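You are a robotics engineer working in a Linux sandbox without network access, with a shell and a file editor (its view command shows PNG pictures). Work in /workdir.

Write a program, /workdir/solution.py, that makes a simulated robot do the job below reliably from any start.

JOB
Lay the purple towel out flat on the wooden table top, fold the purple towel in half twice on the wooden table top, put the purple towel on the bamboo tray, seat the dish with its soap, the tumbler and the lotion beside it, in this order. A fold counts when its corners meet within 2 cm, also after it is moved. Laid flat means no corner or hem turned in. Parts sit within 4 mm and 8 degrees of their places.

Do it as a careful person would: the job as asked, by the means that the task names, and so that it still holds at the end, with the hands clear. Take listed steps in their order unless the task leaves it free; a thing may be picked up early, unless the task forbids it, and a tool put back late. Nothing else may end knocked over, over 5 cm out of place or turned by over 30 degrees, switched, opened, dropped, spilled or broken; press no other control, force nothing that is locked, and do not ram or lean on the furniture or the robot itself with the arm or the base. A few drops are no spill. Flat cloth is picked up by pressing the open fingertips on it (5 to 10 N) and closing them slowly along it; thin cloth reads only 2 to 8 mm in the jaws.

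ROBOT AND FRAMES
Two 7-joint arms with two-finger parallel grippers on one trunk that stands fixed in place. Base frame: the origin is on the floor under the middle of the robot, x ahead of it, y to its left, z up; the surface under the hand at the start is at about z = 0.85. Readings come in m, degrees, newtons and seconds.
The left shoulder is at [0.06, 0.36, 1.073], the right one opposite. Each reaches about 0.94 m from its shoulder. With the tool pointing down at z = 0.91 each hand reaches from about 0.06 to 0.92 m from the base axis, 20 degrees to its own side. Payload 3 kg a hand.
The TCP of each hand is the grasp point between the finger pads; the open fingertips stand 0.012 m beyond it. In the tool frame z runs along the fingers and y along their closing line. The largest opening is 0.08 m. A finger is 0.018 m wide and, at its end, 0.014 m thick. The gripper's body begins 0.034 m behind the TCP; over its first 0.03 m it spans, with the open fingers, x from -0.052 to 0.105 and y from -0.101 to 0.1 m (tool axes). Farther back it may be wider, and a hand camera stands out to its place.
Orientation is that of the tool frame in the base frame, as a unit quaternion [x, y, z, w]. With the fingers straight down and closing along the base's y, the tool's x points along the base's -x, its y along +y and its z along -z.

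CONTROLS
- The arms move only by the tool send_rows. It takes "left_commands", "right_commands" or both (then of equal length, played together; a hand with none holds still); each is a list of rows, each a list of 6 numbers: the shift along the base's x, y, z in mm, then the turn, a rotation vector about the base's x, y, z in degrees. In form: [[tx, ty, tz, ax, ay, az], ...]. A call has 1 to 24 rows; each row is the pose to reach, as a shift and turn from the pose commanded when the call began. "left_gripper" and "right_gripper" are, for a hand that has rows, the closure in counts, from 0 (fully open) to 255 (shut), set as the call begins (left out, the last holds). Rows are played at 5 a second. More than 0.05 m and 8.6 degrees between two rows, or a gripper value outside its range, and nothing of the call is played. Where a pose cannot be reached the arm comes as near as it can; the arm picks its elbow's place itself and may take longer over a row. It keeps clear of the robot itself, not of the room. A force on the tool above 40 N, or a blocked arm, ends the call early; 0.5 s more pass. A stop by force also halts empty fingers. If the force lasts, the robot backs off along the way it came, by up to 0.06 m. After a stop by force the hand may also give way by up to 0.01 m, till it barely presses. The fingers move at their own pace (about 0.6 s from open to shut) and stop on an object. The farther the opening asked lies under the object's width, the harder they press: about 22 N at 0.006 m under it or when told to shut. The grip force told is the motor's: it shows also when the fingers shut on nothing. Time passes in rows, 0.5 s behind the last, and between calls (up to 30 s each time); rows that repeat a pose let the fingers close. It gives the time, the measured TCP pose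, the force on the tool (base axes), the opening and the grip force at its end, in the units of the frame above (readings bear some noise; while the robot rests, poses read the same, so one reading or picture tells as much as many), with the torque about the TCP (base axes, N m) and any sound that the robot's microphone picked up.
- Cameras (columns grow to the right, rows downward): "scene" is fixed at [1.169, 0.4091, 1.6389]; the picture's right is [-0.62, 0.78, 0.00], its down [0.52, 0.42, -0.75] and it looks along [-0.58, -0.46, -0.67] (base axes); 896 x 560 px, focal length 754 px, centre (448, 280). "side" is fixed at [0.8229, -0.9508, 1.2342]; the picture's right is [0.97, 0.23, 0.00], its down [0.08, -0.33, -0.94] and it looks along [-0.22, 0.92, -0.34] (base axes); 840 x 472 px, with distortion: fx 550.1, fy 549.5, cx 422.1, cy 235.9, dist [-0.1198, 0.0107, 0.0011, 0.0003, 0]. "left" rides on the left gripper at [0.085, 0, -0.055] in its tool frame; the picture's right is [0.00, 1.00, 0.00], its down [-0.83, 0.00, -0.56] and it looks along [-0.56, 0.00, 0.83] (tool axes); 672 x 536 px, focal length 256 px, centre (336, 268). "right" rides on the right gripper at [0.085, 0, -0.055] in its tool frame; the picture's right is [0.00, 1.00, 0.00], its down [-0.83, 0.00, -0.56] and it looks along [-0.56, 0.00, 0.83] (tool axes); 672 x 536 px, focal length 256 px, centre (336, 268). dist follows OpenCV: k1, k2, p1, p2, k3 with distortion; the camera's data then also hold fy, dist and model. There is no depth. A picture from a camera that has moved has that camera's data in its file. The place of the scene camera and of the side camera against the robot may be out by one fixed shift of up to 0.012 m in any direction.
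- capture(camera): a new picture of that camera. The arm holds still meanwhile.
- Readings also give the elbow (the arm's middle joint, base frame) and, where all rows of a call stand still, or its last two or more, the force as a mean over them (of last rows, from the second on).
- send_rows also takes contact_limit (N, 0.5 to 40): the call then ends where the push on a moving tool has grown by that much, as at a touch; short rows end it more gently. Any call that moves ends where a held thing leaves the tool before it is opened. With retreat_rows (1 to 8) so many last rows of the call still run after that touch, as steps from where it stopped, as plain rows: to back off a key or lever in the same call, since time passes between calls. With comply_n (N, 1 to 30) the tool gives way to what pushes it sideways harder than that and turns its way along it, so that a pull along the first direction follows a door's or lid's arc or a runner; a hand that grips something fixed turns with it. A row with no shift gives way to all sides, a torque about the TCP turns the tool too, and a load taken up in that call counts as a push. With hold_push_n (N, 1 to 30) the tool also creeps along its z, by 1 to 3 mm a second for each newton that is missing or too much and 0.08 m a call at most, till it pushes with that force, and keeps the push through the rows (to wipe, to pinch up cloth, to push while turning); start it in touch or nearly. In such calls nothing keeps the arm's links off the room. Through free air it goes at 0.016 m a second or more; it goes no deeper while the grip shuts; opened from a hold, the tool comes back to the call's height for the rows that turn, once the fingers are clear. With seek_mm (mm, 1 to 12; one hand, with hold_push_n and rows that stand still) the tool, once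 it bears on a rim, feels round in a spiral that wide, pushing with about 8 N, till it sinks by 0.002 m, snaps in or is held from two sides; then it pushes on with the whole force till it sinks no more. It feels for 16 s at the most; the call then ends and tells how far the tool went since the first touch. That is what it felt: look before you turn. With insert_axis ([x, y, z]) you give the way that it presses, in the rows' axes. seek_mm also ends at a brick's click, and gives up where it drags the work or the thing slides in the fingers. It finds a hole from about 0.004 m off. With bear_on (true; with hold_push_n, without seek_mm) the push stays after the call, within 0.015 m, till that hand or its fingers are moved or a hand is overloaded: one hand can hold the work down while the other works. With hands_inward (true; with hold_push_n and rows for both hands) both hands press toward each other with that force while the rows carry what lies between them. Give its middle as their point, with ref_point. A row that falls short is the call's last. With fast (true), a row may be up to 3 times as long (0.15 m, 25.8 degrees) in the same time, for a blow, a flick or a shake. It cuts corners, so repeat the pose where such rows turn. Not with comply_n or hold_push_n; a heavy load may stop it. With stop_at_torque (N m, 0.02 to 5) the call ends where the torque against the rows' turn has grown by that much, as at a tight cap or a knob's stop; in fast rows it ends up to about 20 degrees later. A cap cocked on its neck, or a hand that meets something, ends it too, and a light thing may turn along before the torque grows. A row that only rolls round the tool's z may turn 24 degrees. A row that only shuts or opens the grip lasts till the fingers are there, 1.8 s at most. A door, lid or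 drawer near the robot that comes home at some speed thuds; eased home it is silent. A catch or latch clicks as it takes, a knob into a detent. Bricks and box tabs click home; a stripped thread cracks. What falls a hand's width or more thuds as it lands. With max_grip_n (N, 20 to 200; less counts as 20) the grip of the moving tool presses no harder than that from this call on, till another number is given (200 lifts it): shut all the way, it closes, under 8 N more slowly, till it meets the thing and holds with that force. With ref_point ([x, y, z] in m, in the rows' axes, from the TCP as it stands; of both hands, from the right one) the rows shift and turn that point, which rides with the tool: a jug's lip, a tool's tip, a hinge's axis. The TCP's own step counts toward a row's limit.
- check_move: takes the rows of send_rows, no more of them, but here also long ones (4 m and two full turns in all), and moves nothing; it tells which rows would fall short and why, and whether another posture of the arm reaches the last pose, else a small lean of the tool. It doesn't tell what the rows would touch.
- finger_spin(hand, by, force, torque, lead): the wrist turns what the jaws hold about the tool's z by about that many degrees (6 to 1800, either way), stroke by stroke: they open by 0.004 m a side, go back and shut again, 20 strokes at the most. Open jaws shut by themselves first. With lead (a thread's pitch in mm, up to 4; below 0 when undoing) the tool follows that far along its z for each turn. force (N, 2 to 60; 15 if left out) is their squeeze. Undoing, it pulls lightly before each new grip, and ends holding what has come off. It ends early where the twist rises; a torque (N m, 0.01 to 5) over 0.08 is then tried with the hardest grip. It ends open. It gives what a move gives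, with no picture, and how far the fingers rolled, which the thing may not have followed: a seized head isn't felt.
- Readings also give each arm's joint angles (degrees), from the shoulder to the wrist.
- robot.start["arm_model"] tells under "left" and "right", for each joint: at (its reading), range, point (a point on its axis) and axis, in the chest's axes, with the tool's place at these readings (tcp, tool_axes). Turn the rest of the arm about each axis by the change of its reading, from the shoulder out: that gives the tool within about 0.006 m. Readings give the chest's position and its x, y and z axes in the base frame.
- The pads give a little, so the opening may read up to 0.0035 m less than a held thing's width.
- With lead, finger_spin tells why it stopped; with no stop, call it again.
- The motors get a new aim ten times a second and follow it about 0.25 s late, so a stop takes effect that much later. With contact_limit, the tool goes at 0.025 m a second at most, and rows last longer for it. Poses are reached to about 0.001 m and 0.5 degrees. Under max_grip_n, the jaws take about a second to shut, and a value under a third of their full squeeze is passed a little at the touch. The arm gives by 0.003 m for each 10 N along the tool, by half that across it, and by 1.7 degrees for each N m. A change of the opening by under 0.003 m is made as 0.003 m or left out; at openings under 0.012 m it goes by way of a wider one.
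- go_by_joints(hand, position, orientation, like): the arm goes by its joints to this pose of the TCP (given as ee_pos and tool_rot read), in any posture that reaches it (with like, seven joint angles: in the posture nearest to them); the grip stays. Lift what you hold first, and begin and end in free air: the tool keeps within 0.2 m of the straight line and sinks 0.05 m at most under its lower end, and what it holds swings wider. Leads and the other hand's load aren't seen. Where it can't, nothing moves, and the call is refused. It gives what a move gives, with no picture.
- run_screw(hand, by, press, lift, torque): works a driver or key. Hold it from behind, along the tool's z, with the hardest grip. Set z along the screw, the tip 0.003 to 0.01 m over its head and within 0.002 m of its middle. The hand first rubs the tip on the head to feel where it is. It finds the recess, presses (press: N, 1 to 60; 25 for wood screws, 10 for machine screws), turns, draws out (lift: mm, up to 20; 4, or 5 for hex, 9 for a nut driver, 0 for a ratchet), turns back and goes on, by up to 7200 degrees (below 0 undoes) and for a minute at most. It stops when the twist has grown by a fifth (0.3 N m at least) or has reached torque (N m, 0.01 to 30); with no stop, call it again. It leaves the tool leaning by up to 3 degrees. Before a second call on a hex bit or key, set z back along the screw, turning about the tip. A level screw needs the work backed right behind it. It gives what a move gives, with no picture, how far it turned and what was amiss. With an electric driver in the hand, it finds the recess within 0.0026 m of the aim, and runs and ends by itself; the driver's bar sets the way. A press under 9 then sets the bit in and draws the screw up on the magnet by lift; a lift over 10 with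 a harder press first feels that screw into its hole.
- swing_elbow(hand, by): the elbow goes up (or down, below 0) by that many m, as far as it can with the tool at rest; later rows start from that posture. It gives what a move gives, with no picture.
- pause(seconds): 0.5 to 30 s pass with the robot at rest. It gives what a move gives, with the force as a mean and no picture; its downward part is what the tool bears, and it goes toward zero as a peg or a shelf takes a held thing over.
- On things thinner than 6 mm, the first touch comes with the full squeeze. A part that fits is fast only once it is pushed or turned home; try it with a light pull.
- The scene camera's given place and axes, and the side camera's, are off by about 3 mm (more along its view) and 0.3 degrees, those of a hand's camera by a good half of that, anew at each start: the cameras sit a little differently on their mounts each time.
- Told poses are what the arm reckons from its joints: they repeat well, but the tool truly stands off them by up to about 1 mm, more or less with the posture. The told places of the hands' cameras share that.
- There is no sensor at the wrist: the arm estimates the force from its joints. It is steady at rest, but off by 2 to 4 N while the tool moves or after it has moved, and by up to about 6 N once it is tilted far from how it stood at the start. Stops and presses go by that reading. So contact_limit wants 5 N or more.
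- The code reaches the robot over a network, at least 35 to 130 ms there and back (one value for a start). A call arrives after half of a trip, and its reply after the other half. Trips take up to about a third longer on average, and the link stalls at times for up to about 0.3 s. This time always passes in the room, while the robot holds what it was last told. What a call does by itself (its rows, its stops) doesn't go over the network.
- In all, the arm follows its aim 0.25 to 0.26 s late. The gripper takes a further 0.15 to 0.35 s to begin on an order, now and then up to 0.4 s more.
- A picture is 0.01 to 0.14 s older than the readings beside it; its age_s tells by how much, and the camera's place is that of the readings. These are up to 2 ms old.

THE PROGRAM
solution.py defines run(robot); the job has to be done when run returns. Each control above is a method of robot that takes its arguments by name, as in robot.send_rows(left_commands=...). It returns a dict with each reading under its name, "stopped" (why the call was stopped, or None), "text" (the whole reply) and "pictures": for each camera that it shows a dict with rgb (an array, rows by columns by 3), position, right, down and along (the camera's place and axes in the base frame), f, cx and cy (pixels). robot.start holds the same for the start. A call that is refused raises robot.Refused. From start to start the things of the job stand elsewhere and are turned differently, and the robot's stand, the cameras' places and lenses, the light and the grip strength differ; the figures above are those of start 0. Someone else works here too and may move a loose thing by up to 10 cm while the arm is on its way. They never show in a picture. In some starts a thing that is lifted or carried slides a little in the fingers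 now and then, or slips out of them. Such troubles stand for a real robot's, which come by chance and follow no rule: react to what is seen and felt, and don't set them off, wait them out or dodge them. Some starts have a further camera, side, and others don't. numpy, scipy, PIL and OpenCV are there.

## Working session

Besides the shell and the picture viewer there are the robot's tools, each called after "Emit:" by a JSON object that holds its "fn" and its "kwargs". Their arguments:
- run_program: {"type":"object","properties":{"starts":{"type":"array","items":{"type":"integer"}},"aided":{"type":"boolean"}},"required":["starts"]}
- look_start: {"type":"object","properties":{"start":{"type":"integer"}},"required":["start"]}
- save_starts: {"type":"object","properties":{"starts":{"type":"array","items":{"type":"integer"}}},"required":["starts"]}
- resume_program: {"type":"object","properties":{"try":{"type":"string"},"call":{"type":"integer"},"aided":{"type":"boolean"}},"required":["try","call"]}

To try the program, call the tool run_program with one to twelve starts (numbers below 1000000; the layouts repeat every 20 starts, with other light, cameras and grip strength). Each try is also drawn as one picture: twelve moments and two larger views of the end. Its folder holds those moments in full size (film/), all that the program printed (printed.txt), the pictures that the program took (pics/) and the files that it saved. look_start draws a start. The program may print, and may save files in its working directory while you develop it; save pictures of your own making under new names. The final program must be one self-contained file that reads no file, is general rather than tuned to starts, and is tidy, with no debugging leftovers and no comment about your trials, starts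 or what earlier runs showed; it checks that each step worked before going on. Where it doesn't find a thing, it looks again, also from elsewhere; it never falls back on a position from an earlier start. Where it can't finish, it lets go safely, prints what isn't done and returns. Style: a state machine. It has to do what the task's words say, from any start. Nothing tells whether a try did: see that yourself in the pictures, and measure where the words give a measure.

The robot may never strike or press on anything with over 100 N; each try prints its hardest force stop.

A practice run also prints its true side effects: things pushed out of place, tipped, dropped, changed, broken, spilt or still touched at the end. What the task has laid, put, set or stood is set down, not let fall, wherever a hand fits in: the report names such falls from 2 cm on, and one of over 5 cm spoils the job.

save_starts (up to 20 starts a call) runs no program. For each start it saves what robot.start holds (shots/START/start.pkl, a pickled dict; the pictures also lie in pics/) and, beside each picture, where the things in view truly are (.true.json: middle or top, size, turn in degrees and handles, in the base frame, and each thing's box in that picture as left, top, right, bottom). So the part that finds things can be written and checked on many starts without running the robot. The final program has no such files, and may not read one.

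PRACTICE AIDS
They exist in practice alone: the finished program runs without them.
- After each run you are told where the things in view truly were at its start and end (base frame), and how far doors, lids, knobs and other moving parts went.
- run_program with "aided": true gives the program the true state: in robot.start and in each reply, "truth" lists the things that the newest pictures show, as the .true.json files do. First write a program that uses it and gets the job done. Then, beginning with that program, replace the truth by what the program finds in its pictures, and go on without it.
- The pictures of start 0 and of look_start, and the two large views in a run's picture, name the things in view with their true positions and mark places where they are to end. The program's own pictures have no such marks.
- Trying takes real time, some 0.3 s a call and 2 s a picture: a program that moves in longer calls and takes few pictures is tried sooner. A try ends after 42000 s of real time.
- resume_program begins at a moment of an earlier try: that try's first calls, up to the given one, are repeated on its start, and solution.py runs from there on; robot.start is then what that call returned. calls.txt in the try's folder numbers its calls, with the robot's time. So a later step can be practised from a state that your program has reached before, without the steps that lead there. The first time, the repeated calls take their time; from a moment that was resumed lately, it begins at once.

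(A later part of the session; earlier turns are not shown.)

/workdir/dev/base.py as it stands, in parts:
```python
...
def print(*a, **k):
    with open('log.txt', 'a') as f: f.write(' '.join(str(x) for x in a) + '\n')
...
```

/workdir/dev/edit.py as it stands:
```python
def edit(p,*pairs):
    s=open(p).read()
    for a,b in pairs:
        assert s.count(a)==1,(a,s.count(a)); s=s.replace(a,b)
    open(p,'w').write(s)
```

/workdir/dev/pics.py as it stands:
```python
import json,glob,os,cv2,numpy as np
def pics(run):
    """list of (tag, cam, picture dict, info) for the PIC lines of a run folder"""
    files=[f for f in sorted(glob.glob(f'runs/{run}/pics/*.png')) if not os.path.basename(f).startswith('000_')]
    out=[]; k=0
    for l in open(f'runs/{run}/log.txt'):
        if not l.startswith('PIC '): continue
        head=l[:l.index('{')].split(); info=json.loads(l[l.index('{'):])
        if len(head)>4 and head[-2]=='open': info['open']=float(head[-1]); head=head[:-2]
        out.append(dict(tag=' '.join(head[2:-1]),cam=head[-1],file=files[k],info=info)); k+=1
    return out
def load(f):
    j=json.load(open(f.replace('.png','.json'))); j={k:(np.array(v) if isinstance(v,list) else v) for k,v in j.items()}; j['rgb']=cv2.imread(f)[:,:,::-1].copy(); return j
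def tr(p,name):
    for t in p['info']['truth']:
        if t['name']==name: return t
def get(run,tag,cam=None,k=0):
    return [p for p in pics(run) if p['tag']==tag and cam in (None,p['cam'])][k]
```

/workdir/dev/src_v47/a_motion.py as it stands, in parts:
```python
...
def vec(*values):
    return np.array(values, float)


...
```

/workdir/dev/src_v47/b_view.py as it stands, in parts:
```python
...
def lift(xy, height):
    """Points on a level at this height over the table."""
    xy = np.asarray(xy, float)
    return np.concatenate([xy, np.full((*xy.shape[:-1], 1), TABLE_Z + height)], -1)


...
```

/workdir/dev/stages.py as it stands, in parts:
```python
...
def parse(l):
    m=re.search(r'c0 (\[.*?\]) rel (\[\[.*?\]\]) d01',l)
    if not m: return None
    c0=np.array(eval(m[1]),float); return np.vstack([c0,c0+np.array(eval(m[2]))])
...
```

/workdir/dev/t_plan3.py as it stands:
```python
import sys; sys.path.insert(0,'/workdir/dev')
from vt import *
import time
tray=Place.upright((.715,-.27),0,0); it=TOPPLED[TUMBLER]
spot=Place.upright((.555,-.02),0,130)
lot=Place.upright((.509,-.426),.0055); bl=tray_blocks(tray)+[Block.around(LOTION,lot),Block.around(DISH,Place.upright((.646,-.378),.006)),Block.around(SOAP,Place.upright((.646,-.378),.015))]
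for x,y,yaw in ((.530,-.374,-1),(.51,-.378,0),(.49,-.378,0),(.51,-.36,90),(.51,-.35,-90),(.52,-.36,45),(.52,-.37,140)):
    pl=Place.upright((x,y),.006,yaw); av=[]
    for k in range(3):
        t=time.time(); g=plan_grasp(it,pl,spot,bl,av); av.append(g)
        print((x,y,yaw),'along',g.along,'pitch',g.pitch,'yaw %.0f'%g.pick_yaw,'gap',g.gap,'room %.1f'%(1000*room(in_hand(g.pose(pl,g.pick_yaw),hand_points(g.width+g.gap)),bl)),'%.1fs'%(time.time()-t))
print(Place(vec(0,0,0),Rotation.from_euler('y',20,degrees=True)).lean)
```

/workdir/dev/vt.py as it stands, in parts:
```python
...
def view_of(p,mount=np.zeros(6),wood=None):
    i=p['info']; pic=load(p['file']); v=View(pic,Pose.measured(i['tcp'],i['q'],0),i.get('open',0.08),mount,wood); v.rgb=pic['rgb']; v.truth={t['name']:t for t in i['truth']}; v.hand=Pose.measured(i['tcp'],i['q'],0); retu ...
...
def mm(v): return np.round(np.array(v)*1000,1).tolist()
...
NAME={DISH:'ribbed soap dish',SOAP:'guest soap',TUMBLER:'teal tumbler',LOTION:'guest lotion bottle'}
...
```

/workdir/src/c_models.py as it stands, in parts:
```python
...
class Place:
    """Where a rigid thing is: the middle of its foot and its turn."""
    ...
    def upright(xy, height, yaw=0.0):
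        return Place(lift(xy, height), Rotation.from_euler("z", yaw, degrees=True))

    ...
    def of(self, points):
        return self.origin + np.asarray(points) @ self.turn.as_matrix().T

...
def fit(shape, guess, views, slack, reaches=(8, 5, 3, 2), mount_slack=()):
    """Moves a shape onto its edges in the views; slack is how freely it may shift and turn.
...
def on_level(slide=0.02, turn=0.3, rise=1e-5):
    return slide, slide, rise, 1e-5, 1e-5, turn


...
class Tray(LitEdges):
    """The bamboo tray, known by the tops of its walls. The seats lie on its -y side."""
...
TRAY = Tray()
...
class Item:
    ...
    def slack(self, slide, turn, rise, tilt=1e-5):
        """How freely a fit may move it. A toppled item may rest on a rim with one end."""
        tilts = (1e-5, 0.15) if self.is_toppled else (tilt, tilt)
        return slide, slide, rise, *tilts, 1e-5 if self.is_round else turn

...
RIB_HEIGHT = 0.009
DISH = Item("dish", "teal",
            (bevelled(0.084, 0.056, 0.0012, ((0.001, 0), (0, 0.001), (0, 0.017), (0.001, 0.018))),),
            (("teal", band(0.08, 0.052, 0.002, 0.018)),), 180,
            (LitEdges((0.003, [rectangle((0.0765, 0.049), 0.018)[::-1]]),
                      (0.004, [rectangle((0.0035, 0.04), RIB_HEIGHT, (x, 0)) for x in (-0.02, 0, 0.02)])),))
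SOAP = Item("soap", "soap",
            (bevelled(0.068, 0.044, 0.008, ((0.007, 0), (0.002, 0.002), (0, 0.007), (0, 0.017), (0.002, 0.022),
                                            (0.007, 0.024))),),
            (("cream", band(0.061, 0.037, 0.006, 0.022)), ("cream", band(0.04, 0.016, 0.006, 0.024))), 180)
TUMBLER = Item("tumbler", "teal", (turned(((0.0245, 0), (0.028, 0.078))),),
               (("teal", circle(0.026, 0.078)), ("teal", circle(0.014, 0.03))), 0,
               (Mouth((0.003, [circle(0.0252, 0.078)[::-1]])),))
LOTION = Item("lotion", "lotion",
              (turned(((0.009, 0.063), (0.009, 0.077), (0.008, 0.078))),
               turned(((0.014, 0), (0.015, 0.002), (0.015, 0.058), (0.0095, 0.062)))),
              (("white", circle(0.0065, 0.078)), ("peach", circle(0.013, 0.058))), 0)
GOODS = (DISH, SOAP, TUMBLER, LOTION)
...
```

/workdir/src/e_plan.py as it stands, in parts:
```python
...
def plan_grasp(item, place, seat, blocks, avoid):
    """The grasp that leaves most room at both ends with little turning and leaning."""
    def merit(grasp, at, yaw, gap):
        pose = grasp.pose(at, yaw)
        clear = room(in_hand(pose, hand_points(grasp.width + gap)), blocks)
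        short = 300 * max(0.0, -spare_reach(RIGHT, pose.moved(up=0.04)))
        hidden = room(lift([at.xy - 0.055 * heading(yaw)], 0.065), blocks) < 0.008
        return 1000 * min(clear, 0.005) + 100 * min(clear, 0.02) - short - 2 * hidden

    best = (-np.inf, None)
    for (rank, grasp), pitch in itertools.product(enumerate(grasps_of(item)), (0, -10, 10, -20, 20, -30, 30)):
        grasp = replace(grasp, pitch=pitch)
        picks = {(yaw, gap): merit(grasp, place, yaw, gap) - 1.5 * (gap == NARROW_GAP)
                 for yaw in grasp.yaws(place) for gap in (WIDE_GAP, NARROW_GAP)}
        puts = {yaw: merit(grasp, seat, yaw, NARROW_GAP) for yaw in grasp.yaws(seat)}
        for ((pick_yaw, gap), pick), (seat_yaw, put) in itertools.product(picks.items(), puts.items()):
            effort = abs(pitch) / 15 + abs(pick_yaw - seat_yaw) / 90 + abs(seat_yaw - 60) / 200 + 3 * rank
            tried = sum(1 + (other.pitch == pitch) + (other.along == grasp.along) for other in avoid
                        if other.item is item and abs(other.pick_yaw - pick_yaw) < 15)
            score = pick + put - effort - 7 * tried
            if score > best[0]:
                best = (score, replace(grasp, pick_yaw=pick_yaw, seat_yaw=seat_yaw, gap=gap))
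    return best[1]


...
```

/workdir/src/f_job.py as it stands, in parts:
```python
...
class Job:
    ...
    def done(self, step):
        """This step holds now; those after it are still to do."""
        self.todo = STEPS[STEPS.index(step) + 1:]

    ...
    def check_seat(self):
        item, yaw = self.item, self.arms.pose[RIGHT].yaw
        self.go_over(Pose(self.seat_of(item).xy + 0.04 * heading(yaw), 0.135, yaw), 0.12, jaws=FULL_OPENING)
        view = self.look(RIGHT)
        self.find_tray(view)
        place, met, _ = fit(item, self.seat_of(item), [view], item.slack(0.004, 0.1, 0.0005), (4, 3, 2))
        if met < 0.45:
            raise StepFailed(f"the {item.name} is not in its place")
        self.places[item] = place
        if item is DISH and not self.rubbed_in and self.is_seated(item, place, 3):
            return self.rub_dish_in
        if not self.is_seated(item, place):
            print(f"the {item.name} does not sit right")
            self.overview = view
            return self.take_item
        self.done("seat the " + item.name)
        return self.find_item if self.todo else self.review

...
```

```bash
cd /workdir && cat > dev/t_cs2.py <<'E'
import sys; sys.path.insert(0,'/workdir/dev')
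from vt import *
from multiprocessing import Pool
SE={DISH:(Tray.DISH_SEAT,Tray.FLOOR),SOAP:(Tray.DISH_SEAT,Tray.FLOOR+RIB_HEIGHT),TUMBLER:(Tray.TUMBLER_SEAT,Tray.FLOOR),LOTION:(Tray.LOTION_SEAT,Tray.FLOOR)}
def one(run):
    try: P=pics(run)
    except Exception as e: return []
    if not P: return []
    v0=view_of(P[0]); out=[]; done=set()
    for p in P:
        if p['tag']!='check_seat': continue
        T=tr(p,'bamboo guest tray')
        if not T: continue
        for it in GOODS[::-1]:
            t=tr(p,NAME[it]); seat=vec(*T['centre'][:2])+SE[it][0]
            if t and np.linalg.norm(seat-t['centre'][:2])<.006: break
        else: continue
        if it in done or np.linalg.norm(vec(*p['info']['tcp'][:2])-seat)>.046: continue
        done.add(it)
        v=view_of(p,np.array(p['info']['mount']),wood=v0.wood)
        tray,m,_=fit(TRAY,Place.upright(T['centre'][:2],0,T['yaw']+90),[v],on_level(),(5,3,2))
        s=tray.of([*SE[it][0],0])[:2]
        pl,met,_=fit(it,Place.upright(s,SE[it][1]),[v],it.slack(.004,.1,.0005))
        out.append((it.name,run,'seen %s = %.1f true %s  traymet %.2f trayerr %s'%(mm(pl.xy-s),1000*np.linalg.norm(pl.origin-lift(s,SE[it][1])),mm(t['centre'][:2]-seat),m,mm(tray.xy-T['centre'][:2]))))
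    return out
import os
runs=[d for d in sorted(os.listdir('/workdir/runs')) if d[:3] in ('049','050')]
R=sum(Pool(8).map(one,runs),[])
for r in sorted(R):
    if r[0]!='dish': print(*r)
E
python dev/t_cs2.py
```

```text
lotion 049_start0 seen [-0.1, 0.9] = 0.9 true [0.0, 1.0]  traymet 0.64 trayerr [0.4, -0.2]
lotion 049_start11 seen [-1.1, 0.5] = 1.2 true [0.0, 0.0]  traymet 0.61 trayerr [0.8, -2.0]
lotion 049_start2 seen [-0.9, 0.6] = 1.1 true [0.0, 1.0]  traymet 0.66 trayerr [1.3, 0.1]
lotion 049_start6 seen [-0.8, 0.2] = 0.9 true [-1.0, 0.0]  traymet 0.65 trayerr [0.8, -0.4]
lotion 049_start9 seen [0.3, 0.4] = 0.5 true [1.0, 1.0]  traymet 0.66 trayerr [-0.4, 1.4]
lotion 050_start0 seen [0.2, 0.1] = 0.3 true [0.0, 0.0]  traymet 0.66 trayerr [0.4, -0.1]
lotion 050_start1 seen [0.4, 0.5] = 0.6 true [1.0, 0.0]  traymet 0.60 trayerr [1.2, 0.3]
lotion 050_start11 seen [-0.9, 0.1] = 0.9 true [-1.0, 0.0]  traymet 0.61 trayerr [0.6, -1.9]
lotion 050_start3 seen [-0.6, 0.6] = 0.9 true [-1.0, -1.0]  traymet 0.59 trayerr [0.1, 0.3]
lotion 050_start8 seen [-0.7, 0.6] = 0.9 true [-1.0, 0.0]  traymet 0.63 trayerr [-0.3, 0.6]
lotion 050_start9 seen [-0.8, -0.1] = 0.8 true [-1.0, 1.0]  traymet 0.67 trayerr [-0.4, 1.5]
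soap 049_start0 seen [-1.0, -0.1] = 1.4 true [-1.0, 0.0]  traymet 0.76 trayerr [-0.7, -0.3]
soap 049_start1 seen [-1.0, -0.7] = 1.3 true [-1.0, 0.0]  traymet 0.77 trayerr [0.5, 0.0]
soap 049_start10 seen [0.1, 0.0] = 0.7 true [0.0, 0.0]  traymet 0.74 trayerr [0.4, 0.3]
soap 049_start11 seen [-0.2, -0.5] = 0.9 true [-0.0, -1.0]  traymet 0.76 trayerr [-0.4, -2.1]
soap 049_start2 seen [-0.1, -0.8] = 1.0 true [0.0, 0.0]  traymet 0.77 trayerr [1.2, -0.4]
soap 049_start3 seen [-1.9, 0.1] = 2.2 true [-1.0, 0.0]  traymet 0.75 trayerr [-0.1, 1.1]
soap 049_start4 seen [-0.7, -0.1] = 0.9 true [-0.0, 0.0]  traymet 0.79 trayerr [1.3, -0.3]
soap 049_start5 seen [-1.4, 0.5] = 1.7 true [-1.0, 1.0]  traymet 0.76 trayerr [-1.5, 0.1]
soap 049_start6 seen [-0.5, -2.4] = 2.5 true [0.0, -3.0]  traymet 0.78 trayerr [0.5, -0.7]
soap 049_start7 seen [-0.6, 1.7] = 2.0 true [0.0, 2.0]  traymet 0.76 trayerr [1.3, 0.4]
soap 049_start9 seen [-5.7, 0.4] = 5.8 true [-5.0, 0.0]  traymet 0.80 trayerr [0.2, 0.7]
soap 050_start0 seen [-1.7, -1.7] = 2.6 true [-1.0, -2.0]  traymet 0.77 trayerr [-0.1, -0.3]
soap 050_start1 seen [-0.2, -0.9] = 1.0 true [1.0, 0.0]  traymet 0.79 trayerr [0.9, 0.7]
soap 050_start11 seen [-0.8, -0.6] = 1.1 true [-1.0, -1.0]  traymet 0.77 trayerr [0.4, -2.0]
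soap 050_start3 seen [-1.1, -0.3] = 1.6 true [-1.0, 0.0]  traymet 0.75 trayerr [-0.2, 1.5]
soap 050_start7 seen [-0.1, 1.5] = 1.8 true [1.0, 2.0]  traymet 0.74 trayerr [1.2, 0.4]
soap 050_start8 seen [-0.2, 2.0] = 2.1 true [0.0, 2.0]  traymet 0.77 trayerr [-0.3, 0.5]
soap 050_start9 seen [-0.9, -0.1] = 1.1 true [0.0, 0.0]  traymet 0.76 trayerr [0.2, 1.2]
tumbler 049_start0 seen [1.0, -0.7] = 1.3 true [1.0, -1.0]  traymet 0.62 trayerr [-0.9, -0.2]
tumbler 049_start10 seen [0.7, 0.3] = 0.8 true [1.0, 0.0]  traymet 0.69 trayerr [0.3, 0.2]
tumbler 049_start11 seen [-0.3, -0.8] = 1.0 true [0.0, -1.0]  traymet 0.65 trayerr [1.0, -2.8]
tumbler 049_start2 seen [1.0, 0.4] = 1.2 true [1.0, 1.0]  traymet 0.70 trayerr [1.3, -0.2]
tumbler 049_start4 seen [0.6, 0.8] = 1.0 true [1.0, 1.0]  traymet 0.67 trayerr [1.3, 0.0]
tumbler 049_start6 seen [0.6, 0.6] = 0.9 true [1.0, 0.0]  traymet 0.70 trayerr [0.6, -0.6]
tumbler 049_start9 seen [1.1, 0.1] = 1.1 true [1.0, 0.0]  traymet 0.68 trayerr [0.4, 1.0]
tumbler 050_start0 seen [0.9, -0.2] = 1.0 true [1.0, 0.0]  traymet 0.65 trayerr [-0.5, -0.1]
tumbler 050_start1 seen [0.2, -1.3] = 1.3 true [0.0, -1.0]  traymet 0.65 trayerr [0.7, 0.1]
tumbler 050_start11 seen [0.8, -0.2] = 0.9 true [1.0, 0.0]  traymet 0.64 trayerr [0.6, -2.4]
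tumbler 050_start3 seen [0.5, 0.3] = 0.6 true [0.0, 0.0]  traymet 0.66 trayerr [-0.1, 0.3]
tumbler 050_start8 seen [0.9, 0.1] = 1.1 true [1.0, 0.0]  traymet 0.68 trayerr [-0.2, 0.5]
tumbler 050_start9 seen [0.4, 1.0] = 1.1 true [0.0, 1.0]  traymet 0.67 trayerr [0.1, 1.5]
```

```bash
cd /workdir && python - <<'E'
import sys; sys.path.insert(0,'dev')
from edit import edit
edit('src/f_job.py',("item.slack(0.004, 0.1, 0.0005), (4, 3, 2))","item.slack(0.004, 0.1, 0.0005))"))
edit('src/e_plan.py',("effort - 7 * tried","effort - 4 * tried"))
E
python dev/t_plan3.py; cat src/*.py > solution.py; awk 'length>120' solution.py; python - <<'E'
import ast,re,collections
s=open('/workdir/solution.py').read(); t=ast.parse(s)
names=collections.Counter(re.findall(r'[A-Za-z_]\w*',s))
for n in ast.walk(t):
    if isinstance(n,(ast.FunctionDef,ast.ClassDef)) and names[n.name]<2: print('unused',n.name)
    if isinstance(n,ast.Name) and isinstance(n.ctx,ast.Store) and names[n.id]<2: print('unused',n.id)
    if isinstance(n,ast.arg) and names[n.arg]<2: print('unused arg',n.arg)
E
mkdir -p dev/src_v51 && cp src/*.py dev/src_v51/ && cp solution.py dev/solution_v51.py
```

```text
(0.53, -0.374, -1) along 0.03 pitch 0 yaw -1 gap 0.015 room 7.1 0.0s
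(0.53, -0.374, -1) along 0.03 pitch -10 yaw -1 gap 0.015 room 13.5 0.0s
(0.53, -0.374, -1) along 0.03 pitch -20 yaw -1 gap 0.015 room 20.0 0.0s
(0.51, -0.378, 0) along 0.03 pitch -20 yaw 0 gap 0.015 room 2.4 0.0s
(0.51, -0.378, 0) along 0.03 pitch -30 yaw 0 gap 0.015 room 2.3 0.0s
(0.51, -0.378, 0) along 0.03 pitch -20 yaw 0 gap 0.015 room 2.4 0.0s
(0.49, -0.378, 0) along -0.016 pitch 20 yaw 0 gap 0.015 room 5.5 0.0s
(0.49, -0.378, 0) along 0 pitch 0 yaw 0 gap 0.015 room -5.5 0.0s
(0.49, -0.378, 0) along -0.016 pitch 30 yaw 0 gap 0.015 room 6.2 0.0s
(0.51, -0.36, 90) along 0 pitch 20 yaw -90 gap 0.015 room 15.1 0.1s
(0.51, -0.36, 90) along 0 pitch -20 yaw 90 gap 0.015 room 15.7 0.1s
(0.51, -0.36, 90) along 0.03 pitch 0 yaw -90 gap 0.015 room 28.0 0.1s
(0.51, -0.35, -90) along 0 pitch 10 yaw -90 gap 0.015 room 16.4 0.1s
(0.51, -0.35, -90) along 0 pitch -20 yaw 90 gap 0.015 room 16.9 0.1s
(0.51, -0.35, -90) along 0 pitch 0 yaw -90 gap 0.015 room 9.0 0.1s
(0.52, -0.36, 45) along 0 pitch 0 yaw 45 gap 0.015 room 8.1 0.0s
(0.52, -0.36, 45) along 0.03 pitch -10 yaw 45 gap 0.015 room 10.7 0.0s
(0.52, -0.36, 45) along 0 pitch -20 yaw 45 gap 0.015 room 14.9 0.0s
(0.52, -0.37, 140) along 0.03 pitch 0 yaw 140 gap 0.015 room 14.6 0.1s
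(0.52, -0.37, 140) along 0.03 pitch 0 yaw -40 gap 0.015 room 14.6 0.1s
(0.52, -0.37, 140) along 0.03 pitch -10 yaw 140 gap 0.015 room 19.1 0.1s
[-20.   0.]
```

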